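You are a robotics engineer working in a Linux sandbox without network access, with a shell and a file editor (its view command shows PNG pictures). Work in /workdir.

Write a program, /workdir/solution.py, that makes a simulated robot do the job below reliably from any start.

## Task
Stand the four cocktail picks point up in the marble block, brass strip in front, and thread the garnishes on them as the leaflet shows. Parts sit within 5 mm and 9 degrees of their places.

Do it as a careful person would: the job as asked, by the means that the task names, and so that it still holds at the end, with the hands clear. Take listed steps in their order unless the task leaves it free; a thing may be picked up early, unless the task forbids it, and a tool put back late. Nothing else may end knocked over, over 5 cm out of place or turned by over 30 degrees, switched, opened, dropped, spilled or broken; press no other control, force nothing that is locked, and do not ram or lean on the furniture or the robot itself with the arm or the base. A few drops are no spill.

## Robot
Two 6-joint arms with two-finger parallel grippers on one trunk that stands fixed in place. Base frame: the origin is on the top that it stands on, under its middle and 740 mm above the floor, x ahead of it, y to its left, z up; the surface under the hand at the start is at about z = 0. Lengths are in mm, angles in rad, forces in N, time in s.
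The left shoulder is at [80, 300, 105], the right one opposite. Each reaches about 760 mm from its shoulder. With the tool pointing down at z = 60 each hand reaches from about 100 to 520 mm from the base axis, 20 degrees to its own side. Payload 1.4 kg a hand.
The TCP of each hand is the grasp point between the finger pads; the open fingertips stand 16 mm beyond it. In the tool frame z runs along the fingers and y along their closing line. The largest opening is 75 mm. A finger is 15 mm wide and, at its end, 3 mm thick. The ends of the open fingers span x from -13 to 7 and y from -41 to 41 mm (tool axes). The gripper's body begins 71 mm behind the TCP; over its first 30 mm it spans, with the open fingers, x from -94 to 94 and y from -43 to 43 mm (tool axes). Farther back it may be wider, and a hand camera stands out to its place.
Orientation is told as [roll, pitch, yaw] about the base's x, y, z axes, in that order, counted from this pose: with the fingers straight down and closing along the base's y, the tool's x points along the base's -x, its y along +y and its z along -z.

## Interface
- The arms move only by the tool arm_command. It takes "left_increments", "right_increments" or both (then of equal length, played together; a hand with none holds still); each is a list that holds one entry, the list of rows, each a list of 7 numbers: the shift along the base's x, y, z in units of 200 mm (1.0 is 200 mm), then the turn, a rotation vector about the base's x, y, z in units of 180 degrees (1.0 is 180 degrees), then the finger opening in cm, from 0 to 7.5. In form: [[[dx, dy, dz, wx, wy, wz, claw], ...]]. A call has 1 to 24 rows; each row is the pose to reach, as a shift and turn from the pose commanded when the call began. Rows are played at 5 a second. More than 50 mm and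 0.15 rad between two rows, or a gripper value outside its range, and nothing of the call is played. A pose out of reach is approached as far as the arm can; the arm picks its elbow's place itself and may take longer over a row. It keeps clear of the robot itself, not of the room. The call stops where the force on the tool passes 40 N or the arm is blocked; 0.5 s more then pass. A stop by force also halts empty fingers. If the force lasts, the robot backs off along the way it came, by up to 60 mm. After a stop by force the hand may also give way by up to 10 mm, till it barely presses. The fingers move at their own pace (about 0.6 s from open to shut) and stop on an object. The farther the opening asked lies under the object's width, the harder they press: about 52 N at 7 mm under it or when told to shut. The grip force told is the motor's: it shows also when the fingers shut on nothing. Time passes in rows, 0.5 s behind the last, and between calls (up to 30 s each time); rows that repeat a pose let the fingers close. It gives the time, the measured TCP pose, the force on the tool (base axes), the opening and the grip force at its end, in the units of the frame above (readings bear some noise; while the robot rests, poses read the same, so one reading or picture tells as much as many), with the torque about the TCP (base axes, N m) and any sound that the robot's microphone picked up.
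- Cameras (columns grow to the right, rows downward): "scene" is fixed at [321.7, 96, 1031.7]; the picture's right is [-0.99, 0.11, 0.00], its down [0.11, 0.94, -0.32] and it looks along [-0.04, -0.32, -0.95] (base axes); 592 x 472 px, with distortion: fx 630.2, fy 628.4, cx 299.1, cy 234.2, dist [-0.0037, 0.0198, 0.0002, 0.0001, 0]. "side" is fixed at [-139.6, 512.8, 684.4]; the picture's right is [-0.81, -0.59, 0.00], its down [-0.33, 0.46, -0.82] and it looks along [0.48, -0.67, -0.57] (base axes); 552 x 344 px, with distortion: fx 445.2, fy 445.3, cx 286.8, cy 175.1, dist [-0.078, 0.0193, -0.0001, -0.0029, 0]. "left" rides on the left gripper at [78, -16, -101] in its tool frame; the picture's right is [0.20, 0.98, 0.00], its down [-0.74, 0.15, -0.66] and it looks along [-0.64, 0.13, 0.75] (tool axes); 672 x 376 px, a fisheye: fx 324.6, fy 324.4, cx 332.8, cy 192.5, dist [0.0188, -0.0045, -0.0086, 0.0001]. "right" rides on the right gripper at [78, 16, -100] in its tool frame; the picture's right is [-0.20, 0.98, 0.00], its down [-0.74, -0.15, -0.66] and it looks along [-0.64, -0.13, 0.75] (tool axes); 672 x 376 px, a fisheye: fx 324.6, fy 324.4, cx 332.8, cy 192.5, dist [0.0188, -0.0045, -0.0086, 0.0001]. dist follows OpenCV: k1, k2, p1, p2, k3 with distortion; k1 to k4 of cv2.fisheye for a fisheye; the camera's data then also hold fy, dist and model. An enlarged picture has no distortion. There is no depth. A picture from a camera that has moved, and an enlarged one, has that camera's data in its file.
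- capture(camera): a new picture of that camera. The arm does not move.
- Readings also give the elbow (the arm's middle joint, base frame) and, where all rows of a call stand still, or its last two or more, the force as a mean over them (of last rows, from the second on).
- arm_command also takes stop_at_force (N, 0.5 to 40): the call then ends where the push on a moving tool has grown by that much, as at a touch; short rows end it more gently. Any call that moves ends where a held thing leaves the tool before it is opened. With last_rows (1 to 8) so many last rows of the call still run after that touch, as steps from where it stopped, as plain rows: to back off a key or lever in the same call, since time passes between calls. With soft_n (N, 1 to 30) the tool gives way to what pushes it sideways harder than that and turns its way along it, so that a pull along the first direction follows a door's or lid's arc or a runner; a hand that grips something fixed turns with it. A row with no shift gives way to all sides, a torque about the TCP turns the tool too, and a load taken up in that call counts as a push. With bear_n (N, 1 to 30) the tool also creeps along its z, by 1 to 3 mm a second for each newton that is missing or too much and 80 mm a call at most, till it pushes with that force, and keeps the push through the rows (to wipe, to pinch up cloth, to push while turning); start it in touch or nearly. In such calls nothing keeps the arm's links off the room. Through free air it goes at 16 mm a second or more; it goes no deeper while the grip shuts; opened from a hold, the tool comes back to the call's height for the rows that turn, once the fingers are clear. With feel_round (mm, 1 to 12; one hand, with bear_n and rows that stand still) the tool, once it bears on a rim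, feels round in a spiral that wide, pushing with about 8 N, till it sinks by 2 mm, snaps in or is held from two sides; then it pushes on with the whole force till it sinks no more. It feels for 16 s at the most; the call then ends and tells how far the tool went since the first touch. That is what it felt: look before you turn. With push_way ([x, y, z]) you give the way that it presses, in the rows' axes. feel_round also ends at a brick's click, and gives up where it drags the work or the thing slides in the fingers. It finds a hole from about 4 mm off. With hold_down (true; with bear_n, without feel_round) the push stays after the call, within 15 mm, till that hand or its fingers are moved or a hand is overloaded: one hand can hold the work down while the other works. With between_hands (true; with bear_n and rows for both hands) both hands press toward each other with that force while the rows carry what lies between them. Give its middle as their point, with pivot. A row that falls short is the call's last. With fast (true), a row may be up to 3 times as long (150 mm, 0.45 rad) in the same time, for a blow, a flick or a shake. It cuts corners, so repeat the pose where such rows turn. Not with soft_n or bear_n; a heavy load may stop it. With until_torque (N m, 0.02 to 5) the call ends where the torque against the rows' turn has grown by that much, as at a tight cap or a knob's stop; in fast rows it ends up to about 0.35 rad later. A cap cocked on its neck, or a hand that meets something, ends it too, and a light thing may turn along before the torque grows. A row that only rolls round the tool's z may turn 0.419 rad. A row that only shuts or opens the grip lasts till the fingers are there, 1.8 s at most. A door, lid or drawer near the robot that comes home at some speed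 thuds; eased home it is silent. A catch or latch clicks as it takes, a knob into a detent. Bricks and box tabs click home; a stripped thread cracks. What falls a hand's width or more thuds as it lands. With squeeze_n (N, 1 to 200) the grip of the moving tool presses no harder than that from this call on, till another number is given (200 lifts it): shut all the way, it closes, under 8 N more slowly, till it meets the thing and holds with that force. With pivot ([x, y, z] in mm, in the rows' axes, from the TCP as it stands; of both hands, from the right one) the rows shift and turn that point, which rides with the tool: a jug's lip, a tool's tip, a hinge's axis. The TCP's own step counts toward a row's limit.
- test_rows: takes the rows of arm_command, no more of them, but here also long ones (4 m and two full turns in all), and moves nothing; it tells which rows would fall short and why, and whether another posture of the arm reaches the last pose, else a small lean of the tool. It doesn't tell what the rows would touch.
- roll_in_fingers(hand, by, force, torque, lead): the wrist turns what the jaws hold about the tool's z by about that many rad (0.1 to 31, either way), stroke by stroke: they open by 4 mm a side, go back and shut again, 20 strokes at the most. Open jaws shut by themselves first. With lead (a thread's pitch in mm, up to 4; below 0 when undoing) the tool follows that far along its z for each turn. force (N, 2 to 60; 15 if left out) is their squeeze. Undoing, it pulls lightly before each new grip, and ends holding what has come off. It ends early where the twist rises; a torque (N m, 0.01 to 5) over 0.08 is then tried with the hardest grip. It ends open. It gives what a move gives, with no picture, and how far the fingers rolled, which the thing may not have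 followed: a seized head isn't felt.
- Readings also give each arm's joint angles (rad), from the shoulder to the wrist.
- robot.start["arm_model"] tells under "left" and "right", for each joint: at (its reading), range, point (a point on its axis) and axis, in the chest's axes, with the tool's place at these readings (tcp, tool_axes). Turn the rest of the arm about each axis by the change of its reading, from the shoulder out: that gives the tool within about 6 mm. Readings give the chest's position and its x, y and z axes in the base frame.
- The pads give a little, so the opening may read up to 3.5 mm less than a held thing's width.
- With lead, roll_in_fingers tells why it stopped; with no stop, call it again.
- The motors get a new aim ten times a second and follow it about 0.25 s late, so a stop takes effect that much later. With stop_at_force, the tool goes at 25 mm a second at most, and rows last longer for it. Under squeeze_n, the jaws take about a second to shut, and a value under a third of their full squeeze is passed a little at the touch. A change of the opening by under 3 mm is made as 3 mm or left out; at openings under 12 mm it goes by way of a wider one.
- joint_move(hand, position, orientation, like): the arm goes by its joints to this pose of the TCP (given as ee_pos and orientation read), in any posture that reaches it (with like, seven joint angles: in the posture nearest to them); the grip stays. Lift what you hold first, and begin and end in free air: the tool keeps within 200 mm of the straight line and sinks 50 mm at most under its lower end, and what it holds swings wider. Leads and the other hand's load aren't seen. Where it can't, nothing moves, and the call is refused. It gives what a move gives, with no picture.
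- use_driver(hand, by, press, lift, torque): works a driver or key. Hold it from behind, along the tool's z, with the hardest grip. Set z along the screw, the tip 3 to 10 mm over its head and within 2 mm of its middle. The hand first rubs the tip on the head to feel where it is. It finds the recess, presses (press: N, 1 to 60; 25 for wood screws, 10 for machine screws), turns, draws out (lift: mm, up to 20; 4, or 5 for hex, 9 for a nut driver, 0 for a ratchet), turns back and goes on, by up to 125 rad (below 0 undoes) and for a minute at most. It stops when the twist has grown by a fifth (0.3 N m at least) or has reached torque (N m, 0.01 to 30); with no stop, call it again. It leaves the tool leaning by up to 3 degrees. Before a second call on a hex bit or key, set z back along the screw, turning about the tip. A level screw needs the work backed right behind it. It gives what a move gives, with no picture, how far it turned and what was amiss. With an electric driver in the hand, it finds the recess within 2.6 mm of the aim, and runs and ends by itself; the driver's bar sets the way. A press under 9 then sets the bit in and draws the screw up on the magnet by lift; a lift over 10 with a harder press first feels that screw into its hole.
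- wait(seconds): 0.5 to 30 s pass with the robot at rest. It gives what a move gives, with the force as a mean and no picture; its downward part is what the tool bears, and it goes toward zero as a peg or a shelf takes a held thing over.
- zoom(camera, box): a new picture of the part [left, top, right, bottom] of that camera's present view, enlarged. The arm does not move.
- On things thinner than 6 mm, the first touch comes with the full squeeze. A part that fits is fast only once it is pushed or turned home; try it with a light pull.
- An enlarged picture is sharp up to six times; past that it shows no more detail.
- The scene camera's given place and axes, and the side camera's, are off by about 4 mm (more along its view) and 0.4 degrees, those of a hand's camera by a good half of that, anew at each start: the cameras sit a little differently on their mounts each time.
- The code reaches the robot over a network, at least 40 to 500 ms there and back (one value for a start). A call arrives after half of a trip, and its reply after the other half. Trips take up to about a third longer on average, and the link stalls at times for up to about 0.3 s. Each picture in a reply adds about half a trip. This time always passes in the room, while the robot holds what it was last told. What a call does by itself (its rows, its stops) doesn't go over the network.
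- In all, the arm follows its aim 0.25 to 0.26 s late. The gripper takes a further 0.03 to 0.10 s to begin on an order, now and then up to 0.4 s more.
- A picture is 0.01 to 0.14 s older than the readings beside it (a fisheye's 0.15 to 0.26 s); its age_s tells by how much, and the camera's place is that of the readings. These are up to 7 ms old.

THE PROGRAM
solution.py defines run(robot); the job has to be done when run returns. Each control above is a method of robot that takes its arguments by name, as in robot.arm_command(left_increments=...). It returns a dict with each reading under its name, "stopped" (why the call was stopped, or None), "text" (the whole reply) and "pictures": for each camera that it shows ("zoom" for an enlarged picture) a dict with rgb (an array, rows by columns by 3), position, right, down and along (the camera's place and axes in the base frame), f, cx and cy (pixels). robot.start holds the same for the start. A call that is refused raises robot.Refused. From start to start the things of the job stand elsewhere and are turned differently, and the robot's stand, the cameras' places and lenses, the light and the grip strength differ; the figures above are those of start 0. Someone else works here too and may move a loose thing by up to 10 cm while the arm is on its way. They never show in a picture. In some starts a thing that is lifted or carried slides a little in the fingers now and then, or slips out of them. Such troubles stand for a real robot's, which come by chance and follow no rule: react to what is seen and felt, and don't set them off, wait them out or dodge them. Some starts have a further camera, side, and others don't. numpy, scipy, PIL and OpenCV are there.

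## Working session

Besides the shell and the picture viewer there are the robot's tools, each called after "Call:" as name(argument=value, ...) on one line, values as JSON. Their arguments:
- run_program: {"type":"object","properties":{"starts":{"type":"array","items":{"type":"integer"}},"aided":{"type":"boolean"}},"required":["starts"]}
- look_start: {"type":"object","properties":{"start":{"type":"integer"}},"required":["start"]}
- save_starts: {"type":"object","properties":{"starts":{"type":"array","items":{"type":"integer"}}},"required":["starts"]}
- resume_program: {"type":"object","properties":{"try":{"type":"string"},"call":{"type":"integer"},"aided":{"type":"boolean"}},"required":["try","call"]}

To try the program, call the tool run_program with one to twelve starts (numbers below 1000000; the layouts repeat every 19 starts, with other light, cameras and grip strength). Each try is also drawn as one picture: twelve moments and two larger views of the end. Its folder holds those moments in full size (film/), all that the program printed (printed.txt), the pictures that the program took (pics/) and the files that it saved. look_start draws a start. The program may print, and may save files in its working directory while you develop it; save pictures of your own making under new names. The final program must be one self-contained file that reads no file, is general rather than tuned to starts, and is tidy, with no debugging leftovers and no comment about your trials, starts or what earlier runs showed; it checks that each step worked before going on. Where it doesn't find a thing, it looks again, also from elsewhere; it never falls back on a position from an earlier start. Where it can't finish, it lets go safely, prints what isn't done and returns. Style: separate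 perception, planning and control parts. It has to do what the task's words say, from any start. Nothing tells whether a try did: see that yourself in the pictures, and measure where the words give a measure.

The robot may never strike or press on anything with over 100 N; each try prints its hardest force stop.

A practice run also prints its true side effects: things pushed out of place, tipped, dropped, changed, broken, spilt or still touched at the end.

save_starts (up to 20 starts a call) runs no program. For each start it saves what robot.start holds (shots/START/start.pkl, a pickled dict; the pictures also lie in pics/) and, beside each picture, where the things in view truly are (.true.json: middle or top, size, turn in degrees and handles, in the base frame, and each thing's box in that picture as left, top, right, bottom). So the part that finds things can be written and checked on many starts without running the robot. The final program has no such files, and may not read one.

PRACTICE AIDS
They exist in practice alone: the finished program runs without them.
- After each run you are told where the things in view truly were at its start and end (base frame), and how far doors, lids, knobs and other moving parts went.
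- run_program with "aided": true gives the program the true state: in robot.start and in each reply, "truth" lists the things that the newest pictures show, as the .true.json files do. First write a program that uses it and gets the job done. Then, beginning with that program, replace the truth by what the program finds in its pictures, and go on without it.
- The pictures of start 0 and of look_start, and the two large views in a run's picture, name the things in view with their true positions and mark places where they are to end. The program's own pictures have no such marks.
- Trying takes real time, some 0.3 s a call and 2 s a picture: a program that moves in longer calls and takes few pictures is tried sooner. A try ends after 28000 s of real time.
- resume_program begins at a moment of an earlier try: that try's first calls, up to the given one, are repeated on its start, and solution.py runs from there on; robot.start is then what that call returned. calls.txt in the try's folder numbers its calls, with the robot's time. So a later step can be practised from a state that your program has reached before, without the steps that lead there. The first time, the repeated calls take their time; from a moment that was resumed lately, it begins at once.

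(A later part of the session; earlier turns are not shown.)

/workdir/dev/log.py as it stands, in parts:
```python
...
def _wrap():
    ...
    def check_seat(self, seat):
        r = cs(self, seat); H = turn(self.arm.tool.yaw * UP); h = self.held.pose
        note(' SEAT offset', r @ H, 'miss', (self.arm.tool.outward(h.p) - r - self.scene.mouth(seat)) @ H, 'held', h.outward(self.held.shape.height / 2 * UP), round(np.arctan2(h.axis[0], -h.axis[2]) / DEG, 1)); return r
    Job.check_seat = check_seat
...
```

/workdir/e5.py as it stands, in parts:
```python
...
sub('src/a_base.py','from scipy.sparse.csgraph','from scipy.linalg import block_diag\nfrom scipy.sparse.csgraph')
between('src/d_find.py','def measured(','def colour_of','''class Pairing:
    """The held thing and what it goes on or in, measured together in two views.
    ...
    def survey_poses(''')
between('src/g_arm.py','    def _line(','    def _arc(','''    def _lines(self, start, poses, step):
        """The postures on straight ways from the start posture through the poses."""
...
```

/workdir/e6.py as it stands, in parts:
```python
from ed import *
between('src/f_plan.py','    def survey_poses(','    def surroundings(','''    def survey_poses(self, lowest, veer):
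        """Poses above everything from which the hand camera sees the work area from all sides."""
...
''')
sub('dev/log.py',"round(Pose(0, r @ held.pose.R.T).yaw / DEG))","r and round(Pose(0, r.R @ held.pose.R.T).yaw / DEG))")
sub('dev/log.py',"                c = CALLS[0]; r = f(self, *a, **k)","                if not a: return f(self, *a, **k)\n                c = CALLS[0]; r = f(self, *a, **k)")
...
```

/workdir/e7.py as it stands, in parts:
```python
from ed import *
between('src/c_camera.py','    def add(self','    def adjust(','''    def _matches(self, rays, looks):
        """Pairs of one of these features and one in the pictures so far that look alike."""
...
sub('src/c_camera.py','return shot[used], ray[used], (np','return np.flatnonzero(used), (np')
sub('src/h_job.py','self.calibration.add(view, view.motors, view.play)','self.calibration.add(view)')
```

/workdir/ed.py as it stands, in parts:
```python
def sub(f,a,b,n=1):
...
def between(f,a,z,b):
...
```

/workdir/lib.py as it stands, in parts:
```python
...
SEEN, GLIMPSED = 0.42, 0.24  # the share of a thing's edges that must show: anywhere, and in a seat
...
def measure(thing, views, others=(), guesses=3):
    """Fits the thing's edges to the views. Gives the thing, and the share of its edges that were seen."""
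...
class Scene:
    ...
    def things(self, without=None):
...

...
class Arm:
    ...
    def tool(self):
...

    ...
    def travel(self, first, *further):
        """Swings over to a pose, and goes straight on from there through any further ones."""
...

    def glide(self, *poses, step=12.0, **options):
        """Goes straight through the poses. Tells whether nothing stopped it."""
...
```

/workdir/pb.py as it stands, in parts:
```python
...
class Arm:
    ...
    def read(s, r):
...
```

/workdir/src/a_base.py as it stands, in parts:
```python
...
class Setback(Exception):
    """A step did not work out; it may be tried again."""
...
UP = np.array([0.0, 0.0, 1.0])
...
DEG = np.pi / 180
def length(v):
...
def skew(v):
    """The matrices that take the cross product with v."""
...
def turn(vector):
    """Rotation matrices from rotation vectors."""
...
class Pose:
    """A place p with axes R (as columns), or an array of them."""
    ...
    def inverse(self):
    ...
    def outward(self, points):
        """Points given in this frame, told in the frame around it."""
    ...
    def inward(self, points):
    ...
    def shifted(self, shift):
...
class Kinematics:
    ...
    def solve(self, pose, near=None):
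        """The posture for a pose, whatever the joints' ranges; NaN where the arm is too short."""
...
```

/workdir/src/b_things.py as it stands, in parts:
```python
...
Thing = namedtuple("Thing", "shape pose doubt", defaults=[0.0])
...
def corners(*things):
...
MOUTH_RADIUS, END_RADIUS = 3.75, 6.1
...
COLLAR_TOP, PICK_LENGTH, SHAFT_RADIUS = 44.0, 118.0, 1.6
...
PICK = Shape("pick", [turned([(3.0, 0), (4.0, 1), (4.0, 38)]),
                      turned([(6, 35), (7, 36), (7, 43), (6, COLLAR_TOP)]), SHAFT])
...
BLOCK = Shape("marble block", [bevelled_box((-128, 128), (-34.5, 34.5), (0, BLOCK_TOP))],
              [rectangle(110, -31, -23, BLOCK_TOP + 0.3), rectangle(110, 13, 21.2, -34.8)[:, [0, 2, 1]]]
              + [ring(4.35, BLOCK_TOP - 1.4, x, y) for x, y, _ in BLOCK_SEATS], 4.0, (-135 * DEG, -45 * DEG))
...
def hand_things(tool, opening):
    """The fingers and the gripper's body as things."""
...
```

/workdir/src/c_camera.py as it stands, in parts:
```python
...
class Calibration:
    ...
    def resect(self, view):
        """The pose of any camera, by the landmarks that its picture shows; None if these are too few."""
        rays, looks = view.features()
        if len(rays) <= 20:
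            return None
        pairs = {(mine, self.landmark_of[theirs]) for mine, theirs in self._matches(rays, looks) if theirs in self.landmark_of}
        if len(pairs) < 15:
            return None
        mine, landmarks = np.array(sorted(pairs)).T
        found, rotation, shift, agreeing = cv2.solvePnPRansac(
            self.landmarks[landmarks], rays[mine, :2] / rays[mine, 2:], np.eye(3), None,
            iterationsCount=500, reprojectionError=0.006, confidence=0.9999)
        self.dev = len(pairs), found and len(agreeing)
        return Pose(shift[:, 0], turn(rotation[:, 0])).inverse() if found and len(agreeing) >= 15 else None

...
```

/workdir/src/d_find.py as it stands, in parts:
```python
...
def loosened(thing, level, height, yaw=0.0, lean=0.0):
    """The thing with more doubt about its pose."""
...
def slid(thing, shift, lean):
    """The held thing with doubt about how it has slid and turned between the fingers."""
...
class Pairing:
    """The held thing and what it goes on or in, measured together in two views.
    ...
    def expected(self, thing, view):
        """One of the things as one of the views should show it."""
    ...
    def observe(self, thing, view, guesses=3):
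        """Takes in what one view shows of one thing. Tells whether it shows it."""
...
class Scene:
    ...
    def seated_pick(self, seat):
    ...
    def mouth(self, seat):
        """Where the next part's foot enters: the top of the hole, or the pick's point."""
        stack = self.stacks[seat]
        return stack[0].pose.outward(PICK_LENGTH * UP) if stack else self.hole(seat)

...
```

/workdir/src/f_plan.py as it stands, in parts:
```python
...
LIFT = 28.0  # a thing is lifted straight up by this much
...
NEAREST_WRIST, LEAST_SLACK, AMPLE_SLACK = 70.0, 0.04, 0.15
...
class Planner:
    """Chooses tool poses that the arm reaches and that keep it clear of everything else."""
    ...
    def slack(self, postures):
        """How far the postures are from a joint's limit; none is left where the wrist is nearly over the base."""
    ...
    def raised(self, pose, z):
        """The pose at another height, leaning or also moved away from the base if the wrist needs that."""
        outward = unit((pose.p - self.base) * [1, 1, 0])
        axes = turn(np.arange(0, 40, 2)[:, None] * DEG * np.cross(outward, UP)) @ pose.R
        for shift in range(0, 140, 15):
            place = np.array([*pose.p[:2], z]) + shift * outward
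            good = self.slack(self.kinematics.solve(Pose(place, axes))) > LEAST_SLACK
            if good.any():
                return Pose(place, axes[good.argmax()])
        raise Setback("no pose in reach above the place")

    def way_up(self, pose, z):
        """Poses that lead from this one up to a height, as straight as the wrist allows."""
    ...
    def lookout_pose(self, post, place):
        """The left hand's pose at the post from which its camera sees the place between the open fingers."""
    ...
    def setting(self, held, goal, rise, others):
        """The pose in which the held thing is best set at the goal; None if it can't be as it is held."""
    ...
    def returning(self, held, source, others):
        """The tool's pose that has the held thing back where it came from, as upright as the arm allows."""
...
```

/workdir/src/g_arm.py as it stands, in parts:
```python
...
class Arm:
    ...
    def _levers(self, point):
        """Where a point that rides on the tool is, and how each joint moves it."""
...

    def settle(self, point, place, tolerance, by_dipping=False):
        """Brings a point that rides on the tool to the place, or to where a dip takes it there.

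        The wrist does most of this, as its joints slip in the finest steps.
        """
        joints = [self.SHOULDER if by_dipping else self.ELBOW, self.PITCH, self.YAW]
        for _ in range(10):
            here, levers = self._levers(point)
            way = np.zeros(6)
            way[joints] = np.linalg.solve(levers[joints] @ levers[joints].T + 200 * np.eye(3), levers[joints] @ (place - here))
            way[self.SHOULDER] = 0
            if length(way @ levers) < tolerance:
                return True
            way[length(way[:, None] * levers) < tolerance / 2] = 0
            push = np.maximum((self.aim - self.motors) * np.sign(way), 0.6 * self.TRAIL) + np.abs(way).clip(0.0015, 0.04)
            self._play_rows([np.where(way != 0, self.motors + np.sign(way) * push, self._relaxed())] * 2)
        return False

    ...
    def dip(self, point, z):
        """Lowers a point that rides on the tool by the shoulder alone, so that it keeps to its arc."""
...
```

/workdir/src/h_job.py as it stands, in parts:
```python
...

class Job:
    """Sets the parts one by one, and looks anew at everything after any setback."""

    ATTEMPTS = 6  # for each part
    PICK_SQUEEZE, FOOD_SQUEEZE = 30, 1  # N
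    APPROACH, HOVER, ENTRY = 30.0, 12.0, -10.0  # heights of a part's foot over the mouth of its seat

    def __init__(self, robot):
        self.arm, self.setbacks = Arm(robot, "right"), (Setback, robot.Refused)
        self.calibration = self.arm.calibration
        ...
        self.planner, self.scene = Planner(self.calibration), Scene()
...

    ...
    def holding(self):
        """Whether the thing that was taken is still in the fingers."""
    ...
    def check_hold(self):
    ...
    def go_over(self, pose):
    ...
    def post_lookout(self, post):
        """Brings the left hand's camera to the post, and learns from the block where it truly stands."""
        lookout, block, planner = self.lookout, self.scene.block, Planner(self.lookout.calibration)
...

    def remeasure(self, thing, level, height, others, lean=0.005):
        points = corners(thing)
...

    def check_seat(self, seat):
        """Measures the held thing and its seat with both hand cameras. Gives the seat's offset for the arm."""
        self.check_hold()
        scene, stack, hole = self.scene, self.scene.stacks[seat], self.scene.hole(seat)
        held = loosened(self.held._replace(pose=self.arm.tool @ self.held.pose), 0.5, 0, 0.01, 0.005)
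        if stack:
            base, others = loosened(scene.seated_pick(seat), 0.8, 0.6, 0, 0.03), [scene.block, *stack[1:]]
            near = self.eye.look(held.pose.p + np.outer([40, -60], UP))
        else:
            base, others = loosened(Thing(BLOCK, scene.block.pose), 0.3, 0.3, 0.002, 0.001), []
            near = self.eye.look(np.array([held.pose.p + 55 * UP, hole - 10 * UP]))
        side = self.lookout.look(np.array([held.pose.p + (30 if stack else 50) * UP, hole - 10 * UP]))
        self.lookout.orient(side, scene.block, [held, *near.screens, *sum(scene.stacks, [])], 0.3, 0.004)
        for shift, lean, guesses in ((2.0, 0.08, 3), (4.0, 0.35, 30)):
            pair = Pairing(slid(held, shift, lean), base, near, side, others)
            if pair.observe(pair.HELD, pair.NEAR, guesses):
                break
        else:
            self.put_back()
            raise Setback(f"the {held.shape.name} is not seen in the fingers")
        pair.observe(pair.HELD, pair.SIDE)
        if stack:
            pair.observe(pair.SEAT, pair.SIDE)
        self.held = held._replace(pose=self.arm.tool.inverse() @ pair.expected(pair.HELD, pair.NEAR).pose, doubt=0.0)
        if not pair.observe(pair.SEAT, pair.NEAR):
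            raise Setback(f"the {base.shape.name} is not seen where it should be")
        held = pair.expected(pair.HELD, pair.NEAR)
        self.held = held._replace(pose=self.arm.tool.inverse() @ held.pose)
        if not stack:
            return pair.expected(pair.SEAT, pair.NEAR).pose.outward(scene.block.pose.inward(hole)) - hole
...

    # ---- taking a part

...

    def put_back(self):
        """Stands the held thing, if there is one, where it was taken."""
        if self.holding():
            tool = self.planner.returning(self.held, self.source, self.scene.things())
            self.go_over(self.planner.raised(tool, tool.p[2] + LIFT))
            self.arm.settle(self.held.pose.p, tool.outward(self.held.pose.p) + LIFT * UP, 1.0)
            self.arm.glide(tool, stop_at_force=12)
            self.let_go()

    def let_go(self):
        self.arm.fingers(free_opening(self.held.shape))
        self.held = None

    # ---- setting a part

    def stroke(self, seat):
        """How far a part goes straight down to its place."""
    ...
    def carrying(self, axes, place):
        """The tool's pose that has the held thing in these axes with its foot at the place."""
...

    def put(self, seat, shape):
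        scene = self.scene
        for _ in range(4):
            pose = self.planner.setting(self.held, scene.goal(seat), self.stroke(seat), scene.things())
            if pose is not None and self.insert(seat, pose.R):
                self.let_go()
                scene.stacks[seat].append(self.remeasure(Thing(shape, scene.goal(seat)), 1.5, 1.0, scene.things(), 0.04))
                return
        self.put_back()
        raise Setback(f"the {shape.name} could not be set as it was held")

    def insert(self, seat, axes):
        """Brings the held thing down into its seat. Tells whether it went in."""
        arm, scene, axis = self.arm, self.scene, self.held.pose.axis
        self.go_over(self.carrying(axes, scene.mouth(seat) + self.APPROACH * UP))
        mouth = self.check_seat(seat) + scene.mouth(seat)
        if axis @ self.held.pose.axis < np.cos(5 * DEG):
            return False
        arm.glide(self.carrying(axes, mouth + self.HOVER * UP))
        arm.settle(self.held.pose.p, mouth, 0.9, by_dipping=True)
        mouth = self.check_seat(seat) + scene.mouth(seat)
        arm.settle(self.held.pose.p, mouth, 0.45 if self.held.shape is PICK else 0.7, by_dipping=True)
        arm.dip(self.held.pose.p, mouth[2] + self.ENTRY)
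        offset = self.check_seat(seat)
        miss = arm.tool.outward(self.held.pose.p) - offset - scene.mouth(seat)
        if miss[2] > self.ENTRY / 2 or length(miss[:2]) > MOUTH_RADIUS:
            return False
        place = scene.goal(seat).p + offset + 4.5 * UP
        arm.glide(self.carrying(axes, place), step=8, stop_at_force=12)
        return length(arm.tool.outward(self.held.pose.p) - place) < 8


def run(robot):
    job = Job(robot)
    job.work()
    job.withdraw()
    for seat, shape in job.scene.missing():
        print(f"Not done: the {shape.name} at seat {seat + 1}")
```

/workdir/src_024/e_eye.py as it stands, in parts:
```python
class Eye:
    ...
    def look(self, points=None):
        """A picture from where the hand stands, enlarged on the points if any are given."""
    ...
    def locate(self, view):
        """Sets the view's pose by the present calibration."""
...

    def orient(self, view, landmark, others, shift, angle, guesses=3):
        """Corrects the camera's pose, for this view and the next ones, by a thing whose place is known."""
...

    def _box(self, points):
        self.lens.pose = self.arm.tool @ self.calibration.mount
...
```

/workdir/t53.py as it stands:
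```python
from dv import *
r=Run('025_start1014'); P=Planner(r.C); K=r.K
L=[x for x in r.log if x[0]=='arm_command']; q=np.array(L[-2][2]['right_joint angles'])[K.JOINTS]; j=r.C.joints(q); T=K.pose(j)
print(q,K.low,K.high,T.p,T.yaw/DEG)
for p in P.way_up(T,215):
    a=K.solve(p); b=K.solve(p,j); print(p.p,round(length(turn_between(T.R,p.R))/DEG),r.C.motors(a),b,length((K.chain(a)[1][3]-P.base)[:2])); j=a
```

```bash
cd /workdir && cat > e9.py <<'EOF'
from ed import *
between('src/f_plan.py','        axes = turn(np.arange(0, 40, 2)','        raise Setback("no pose','''        options = np.array(sorted(product(range(0, 40, 2), range(0, 120, 12)), key=sum))  # degrees and mm
        for batch in np.split(options, 10):
            poses = Pose([*pose.p[:2], z] + batch[:, 1:] * outward, turn(batch[:, :1] * DEG * np.cross(outward, UP)) @ pose.R)
            for index in np.flatnonzero(self.slack(self.kinematics.solve(poses)) > LEAST_SLACK):
                return Pose(poses.p[index], poses.R[index])
''')
between('src/e_eye.py','    def orient(','    def _box(','''    def correct(self, view, pose):
        """Takes this to be the camera's true pose, for this view and the next ones."""
        self.calibration.nominal_mount = view.tool.inverse() @ pose
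        self.locate(view)

    def orient(self, view, landmark, others, shift, angle, guesses=3):
        """Corrects the camera's pose by a thing whose place is known."""
        spread = np.diag([shift] * 3 + [angle] * 3)
        spread[:3, 3:] = angle * skew(landmark.pose.inward(view.pose.p))
        seen, support = measure(landmark._replace(doubt=spread @ spread.T), [view], others, guesses)
        if support > GLIMPSED:
            self.correct(view, landmark.pose @ seen.pose.inverse() @ view.pose)

''')
between('src/h_job.py','        """Brings the left hand\'s camera','    def remeasure','''        """Brings the left hand's camera to the post, and learns from what it sees where it truly stands."""
        lookout, block, planner = self.lookout, self.scene.block, Planner(self.lookout.calibration)
        lookout.arm.glide(*planner.way_up(lookout.arm.tool, post[2]), step=20)
        lookout.arm.travel(planner.lookout_pose(post, block.pose.p))
        others = [*self.scene.things(without=block), *hand_things(self.arm.tool, self.arm.opening)]
        view = lookout.look()
        pose = self.calibration.resect(view)
        if pose is None:
            lookout.orient(view, block, others, 10, 0.045, 60)
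        else:
            lookout.correct(view, pose)
        lookout.orient(lookout.look(corners(block)), block, others, 5 if pose is None else 1.5, 0.005, 10)

''')
sub('src/h_job.py','*sum(scene.stacks, [])], 0.3, 0.004)','*sum(scene.stacks, [])], 0.05, 0.003)')
sub('src/c_camera.py',"        self.dev = len(pairs), found and len(agreeing)\n","")
EOF
python3 e9.py && python3 build.py && python3 t53.py && cat > t54.py <<'EOF'
import re,sys,glob
import numpy as np
np.set_printoptions(precision=1,suppress=True,linewidth=200)
def vec(l,k): return np.array([float(x) for x in re.search(k+r' \[([^\]]*)',l)[1].split()])
J=[];M=[];N=[]
for d in sorted(sum((glob.glob(f'runs/{a}*/notes.txt') for a in sys.argv[1:]),[])):
    for part in open(d).read().split('== PUT')[1:]:
        L=[l for l in part.split('==')[0].split('\n') if re.match(r'\d+  (SEAT|settle|dip)',l)]
        for a,b in zip(L,L[1:]):
            if 'SEAT' in b and 'SEAT' not in a:
                j=vec(b,'miss')-vec(a,'err'); (M if ' dip' in a else J).append(j)
                if np.hypot(*j[:2])>1.7: print(d[5:18],b.split()[0],part[1:5],'dip' if ' dip' in a else 'hover',j,end=' | ')
            if ' dip' in b: N.append((int(a.split()[2]),'False' in a,part[1:5]=='pick'))
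print()
for A in (J,M): print(len(A),*np.percentile(A,[1,10,50,90,99],axis=0).T)
N=np.array(N)
for p in (0,1): print(np.bincount(N[N[:,2]==p,0]),N[N[:,2]==p,1].sum())
EOF
python3 t54.py 025
```

```text
[ 0.05 -0.8   2.33  1.35  1.88  0.76] [-2.58 -1.54  0.03 -1.54  0.03 -2.06] [3.02 2.06 3.05 1.54 3.11 2.06] [ 167.07 -314.1   115.94] -45.45826041690891
[ 167.07 -314.1   139.  ] 0 [ 0.05 -0.77  2.22  1.42  1.88  0.76] [ 0.05 -0.76  2.23  1.42  1.87  0.8 ] 74.69070130820671
[ 167.07 -314.1   158.  ] 0 [ 0.05 -0.74  2.13  1.48  1.88  0.76] [ 0.05 -0.74  2.14  1.48  1.87  0.8 ] 74.69058549987349
[ 178.97 -315.66  177.  ] 2 [ 0.04 -0.7   2.05  1.49  1.88  0.74] [ 0.04 -0.7   2.06  1.49  1.88  0.79] 77.93545954326038
[ 190.86 -317.23  196.  ] 4 [ 0.03 -0.66  1.96  1.49  1.89  0.73] [ 0.03 -0.65  1.97  1.5   1.88  0.78] 81.26807131966808
[ 167.07 -314.1   215.  ] 38 [-1.18 -1.25  2.14  1.39  0.96 -0.07] [ 1.96 -0.75  2.19  2.54  2.18  3.12] 74.58670098213037
025_start1003 99 pick dip [ 1.1 -1.6 -1.4] | 025_start1003 127 pick dip [ 1.1 -1.4 -1.2] | 025_start1101 94 pick dip [-0.8  1.6  1.9] | 025_start1102 70 pick dip [ 0.9 -1.7 -0.6] | 025_start1102 131 pick dip [-2.1  1.5  0.2] | 025_start1103 58 pick hover [ 2.2 -1.1  0.9] | 025_start1103 201 cand hover [-2.8  0.  -0.8] | 025_start1104 249 pine dip [-2.1  0.2 -0.2] | 025_start1104 481 cher dip [ 2.1  0.  -0.3] | 025_start1105 270 oran hover [ 1.4 -2.2 -0.7] | 025_start1105 274 oran dip [ 3.  -1.   3.2] | 025_start1105 380 oran hover [ 0.9 -2.2 -0.5] | 025_start1106 316 pick dip [ 4.4 -0.4 -1.8] | 
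145 [-1.3 -0.6  0.   0.6  1.5] [-1.8 -0.5  0.1  0.6  1. ] [-1.1 -0.7 -0.1  0.8  1.7]
144 [-1.6 -0.6  0.2  0.9  2.6] [-1.5 -0.7 -0.1  0.5  1.2] [-1.6 -0.6  0.2  0.9  1.8]
[46 22 11 10  3  3  2  2] 0
[9 7 5 4 4 3 3 2 3 2 4] 4
```

```bash
cd /workdir && cat > e10.py <<'EOF'
from ed import *
between('src/f_plan.py','        for batch in np.split(options','        raise Setback("no pose','''        swivel = self.kinematics.solve(pose)[0]
        for batch in np.split(options, 10):
            poses = Pose([*pose.p[:2], z] + batch[:, 1:] * outward, turn(batch[:, :1] * DEG * np.cross(outward, UP)) @ pose.R)
            postures = self.kinematics.solve(poses)
            for index in np.flatnonzero((self.slack(postures) > LEAST_SLACK) & ~(abs(postures[:, 0] - swivel) > 0.5)):
                return Pose(poses.p[index], poses.R[index])
''')
between('src/h_job.py','    def check_seat(','    # ---- taking a part','''    def check_seat(self, seat):
        """Measures the held thing and its seat with both hand cameras. Tells where the seat is for the arm."""
        self.check_hold()
        scene, stack, hole = self.scene, self.scene.stacks[seat], self.scene.hole(seat)
        held = loosened(self.held._replace(pose=self.arm.tool @ self.held.pose), 0.5, 0, 0.01, 0.005)
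        if stack:
            base, others = loosened(scene.seated_pick(seat), 0.8, 0.6, 0, 0.03), [scene.block, *stack[1:]]
            near = self.eye.look(held.pose.p + np.outer([40, -60], UP))
        else:
            base, others = loosened(Thing(BLOCK, scene.block.pose), 0.3, 0.3, 0.002, 0.001), []
            near = self.eye.look(np.array([held.pose.p + 55 * UP, hole - 10 * UP]))
        side = self.lookout.look(np.array([held.pose.p + (30 if stack else 50) * UP, hole - 10 * UP]))
        self.lookout.orient(side, scene.block, [held, *near.screens, *sum(scene.stacks, [])], 0.05, 0.003)
        for shift, lean, guesses in ((2.0, 0.08, 3), (4.0, 0.35, 30)):
            pair = Pairing(slid(held, shift, lean), base, near, side, others)
            if pair.observe(pair.HELD, pair.NEAR, guesses):
                break
        else:
            self.put_back()
            raise Setback(f"the {held.shape.name} is not seen in the fingers")
        pair.observe(pair.HELD, pair.SIDE)
        pair.observe(pair.SEAT, pair.SIDE)
        if not pair.observe(pair.SEAT, pair.NEAR):
            raise Setback(f"the {base.shape.name} is not seen where it should be")
        held, base = (pair.expected(thing, pair.NEAR) for thing in (pair.HELD, pair.SEAT))
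        self.held = held._replace(pose=self.arm.tool.inverse() @ held.pose)
        return Target(base.pose.outward(PICK_LENGTH * UP if stack else scene.block.pose.inward(hole)), scene.goal(seat).p + pair.offset)

''')
between('src/h_job.py','    def put_back(','    def let_go(','''    def put_back(self):
        """Stands the held thing, if there is one, where it was taken."""
        if not self.holding():
            return
        arm, foot = self.arm, self.held.pose.p
        tool = self.planner.returning(self.held, self.source, self.scene.things())
        for ahead in (0, 3, -3):
            aim = tool.shifted(ahead * turn(tool.yaw * UP)[:, 0])
            self.go_over(self.planner.raised(aim, aim.p[2] + LIFT))
            arm.settle(foot, aim.outward(foot) + LIFT * UP, 1.0)
            arm.glide(aim, stop_at_force=12)
            if arm.tool.p[2] < aim.p[2] + 8:
                break
        self.let_go()

''')
between('src/h_job.py','    def put(self','def run(robot)','''    def put(self, seat, shape):
        scene = self.scene
        for _ in range(3):
            pose = self.planner.setting(self.held, scene.goal(seat), self.stroke(seat), scene.things())
            if pose is None:
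                self.put_back()
                raise Setback(f"the {shape.name} could not be set as it was held")
            if self.insert(seat, pose.R):
                self.let_go()
                scene.stacks[seat].append(self.remeasure(Thing(shape, scene.goal(seat)), 2.0, 1.5, scene.things(), 0.04))
                return
        raise Setback(f"the {shape.name} did not go in")

    def insert(self, seat, axes):
        """Brings the held thing down into its seat, once a fresh look shows it in line. Tells whether it went in."""
        arm, axis = self.arm, self.held.pose.axis
        self.go_over(self.carrying(axes, self.scene.mouth(seat) + self.APPROACH * UP))
        mouth = self.check_seat(seat).mouth
        if axis @ self.held.pose.axis < np.cos(5 * DEG):
            return False
        arm.glide(self.carrying(axes, mouth + self.HOVER * UP))
        for _ in range(4):
            arm.settle(self.held.pose.p, mouth, 0.7, by_dipping=True)
            mouth = self.check_seat(seat).mouth
            if length(arm.correction(self.held.pose.p, mouth, by_dipping=True).sum(0)) < 1.3:
                break
        arm.settle(self.held.pose.p, mouth, 0.45 if self.held.shape is PICK else 0.7, by_dipping=True)
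        arm.dip(self.held.pose.p, mouth[2] + self.ENTRY)
        mouth, goal = self.check_seat(seat)
        foot = arm.tool.outward(self.held.pose.p)
        if foot[2] > mouth[2] + self.ENTRY / 2 or length((foot - mouth)[:2]) > MOUTH_RADIUS:
            return False
        home = arm.tool.shifted(goal + self.RELEASE * UP - foot)
        arm.glide(home, step=8, stop_at_force=12)
        return length(arm.tool.p - home.p) < 8


''')
sub('src/h_job.py',"over the mouth of its seat\n","over the mouth of its seat\n    RELEASE = 4.5  # and over its place\n")
sub('src/h_job.py','class Job:','Target = namedtuple("Target", "mouth goal")\n\n\nclass Job:')
sub('src/d_find.py','''        stack = self.stacks[seat]
        return stack[0].pose.outward(PICK_LENGTH * UP) if stack else self.hole(seat)''','''        return self.seated_pick(seat).pose.outward(PICK_LENGTH * UP) if self.stacks[seat] else self.hole(seat)''')
between('src/g_arm.py','    def settle(','            push = np.max','''    def _correction(self, point, place, by_dipping):
        """The turn of each joint that brings the point to the place, and the shift that each gives it."""
        joints = [self.SHOULDER if by_dipping else self.ELBOW, self.PITCH, self.YAW]
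        (here, levers), way = self._levers(point), np.zeros(6)
        way[joints] = np.linalg.solve(levers[joints] @ levers[joints].T + 200 * np.eye(3), levers[joints] @ (place - here))
        way[self.SHOULDER] = 0
        return way, way[:, None] * levers

    def off_line(self, point, place):
        """By how much a dip would take a point that rides on the tool past the place."""
        return length(self._correction(point, place, True)[1].sum(0))

    def settle(self, point, place, tolerance, by_dipping=False):
        """Brings a point that rides on the tool to the place, or to where a dip takes it there.

        The wrist does most of this, as its joints slip in the finest steps.
        """
        for _ in range(10):
            way, shifts = self._correction(point, place, by_dipping)
            if length(shifts.sum(0)) < tolerance:
                return True
            way[length(shifts) < tolerance / 2] = 0
''')
sub('src/h_job.py','length(arm.correction(self.held.pose.p, mouth, by_dipping=True).sum(0)) < 1.3','arm.off_line(self.held.pose.p, mouth) < 1.3')
sub('dev/log.py',"r @ H, 'miss', (self.arm.tool.outward(h.p) - r - self.scene.mouth(seat)) @ H","(r.goal - self.scene.goal(seat).p) @ H, 'miss', (self.arm.tool.outward(h.p) - r.mouth) @ H")
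EOF
python3 e10.py && python3 build.py log && python3 t53.py | tail -2; for s in 1003 1102; do grep -B7 -A0 SETBACK runs/025_start$s/notes.txt | grep -E 'TAKE|fit|SETB' | sed 's/  */ /g'; grep -A45 SETBACK runs/025_start$s/notes.txt | grep -c . ; awk '/SETBACK/{f=1} f&&/TAKE/{print; exit}' runs/025_start$s/notes.txt; done; cat > t55.py <<'EOF'
# slides: change of held pose between as-gripped and checks
import re,sys,glob
import numpy as np
for d in sorted(sum((glob.glob(f'runs/{a}*/notes.txt') for a in sys.argv[1:]),[])):
    out=[]
    for part in open(d).read().split('== TAKE')[1:]:
        tilt=float(re.search(r'tilt (-?\d+)',part)[1]); S=[l for l in part.split('\n') if 'SEAT' in l]
        if S:
            h=[float(x) for x in re.search(r'held \[([^\]]*)',S[0])[1].split()]; out.append(f'{part[1:3]}{h[0]:.0f},{h[2]:.0f},{float(S[0].split()[-1])+tilt:.0f}')
    print(d[14:18],*out)
EOF
python3 t55.py 025
```

```text
[ 190.86 -317.23  196.  ] 4 [ 0.03 -0.66  1.96  1.49  1.89  0.73] [ 0.03 -0.65  1.97  1.5   1.88  0.78] 81.26807131966808
[ 202.76 -318.79  215.  ] 8 [ 0.03 -0.65  1.89  1.48  1.9   0.73] [ 0.03 -0.64  1.9   1.48  1.89  0.77] 76.6936511331657
313 fit remeasu lime wheel 0.87 [ 473.5 -208.9 62.9] d [-0.3 1.2 0.3] lean [ 0.3 -0.6]
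313 == TAKE pearl onion [ 276. -241. 3.4] tilt 29 heading 15
316 fit remeasu pearl onion 0.02 [ 276. -240.8 3.4] d [0.1 0.2 0. ] lean [-0. -0.]
316 SETBACK the pearl onion is not seen where it should be
46
357 == TAKE pearl onion [ 212.3 -226.9    4.3] tilt 29 heading 0
424 fit remeasu cherry 0.83 [470.9 -54.8 78. ] d [-0.7 -0.5 -0.6] lean [0.4 0. ]
424 == TAKE cherry [ 276.2 -178.8 4.4] tilt 29 heading 30
427 fit remeasu cherry 0.08 [ 278.4 -178.5 5.5] d [ 2.1 -0.8 1.1] lean [0. 0.]
427 SETBACK the cherry is not seen where it should be
46
468 == TAKE cherry [ 232.2 -207.9    4.6] tilt 29 heading 67
1003 pi9,28,-0 pi10,28,-0 pi10,26,1 pi-0,7,-0 ch-1,12,-2 ca1,13,-0 ol-1,9,-0 pi-0,12,-1 or1,15,-1 li2,14,-1 pe1,12,0 or0,15,0 ch1,11,-1 ch-0,11,-1 ol-1,9,0 ch-0,11,0
1006 pi8,30,-1 pi6,30,-2 pi7,30,-1 pi7,29,-0 ch-2,13,-2 ca-0,13,-2 ol-2,11,0 pi-0,12,0 or0,15,-1 li2,14,-0 pe-1,12,0 or1,13,-1 ch-3,14,-1 ch-1,13,-1 ol-2,10,1 ch-1,12,0
1014 pi9,30,-3 pi8,29,-2 pi6,29,-2
1016 pi-2,8,-4 pi9,28,-2 pi8,28,-2 pi-0,8,-2 ch-2,12,-1 ca0,14,0 ol-2,10,0 pi-0,13,1 or0,14,-1 li2,14,-0 pe0,12,0 or0,15,-0 ch-1,13,-1 ch-1,12,-0 ol-1,9,1 ch-0,12,0
1101 pi7,32,-2 pi6,30,-1 pi8,30,-1 pi6,30,0 ch-1,13,-2 ca0,14,-0 ol-2,10,0 pi-1,13,0 or-0,16,-0 li1,15,-1 pe-1,13,1 or-0,15,-0 ch-2,13,-2 ch-1,12,-0 ol-2,12,0 ch-2,13,1
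1102 pi8,30,-1 pi9,29,-2 pi8,28,-1 pi-2,9,-1 ch-0,12,-2 ca-1,14,-0 ol-2,9,-0 pi-0,12,-1 or-0,15,-1 li2,15,-0 pe-1,13,-0 or1,14,-0 ch-1,12,-2 ch-0,13,-1 ol-3,10,-0 ch-1,13,-0
1103 pi7,29,-1 pi8,28,-2 pi10,29,-2 pi-1,8,-2 ch-1,13,-1 ca0,14,-0 ol-2,8,0 pi-1,12,-0 or2,14,-2 li2,14,-2 pe-1,12,-0 or2,13,-1 ch-0,12,-1 ch-1,11,-1 ol-1,9,-1 ch-2,13,-2
1104 pi11,27,1 pi10,28,-0 pi9,26,-0 pi-2,9,0 ch0,11,-0 ca2,13,-1 ol-0,9,1 pi1,14,3 or2,15,-1 li2,15,-1 pe0,11,-0 or2,14,-1 ch-1,12,0 ch1,11,-1 ol-1,9,-0 ch0,11,0
1105 pi8,29,-1 pi8,28,-2 pi8,28,-2 pi-2,8,-1 ch-1,12,-1 ca1,13,-1 ol-1,11,-0 pi-1,13,-0 or2,15,-1 or3,13,-1 li2,15,-1 pe-0,12,-0 or2,15,-1 ch-2,13,-1 ch-1,11,-1 ol-1,9,-0 ch0,12,-1
1106 pi8,30,-1 pi9,28,-1 pi9,26,-1 pi-1,6,0
```

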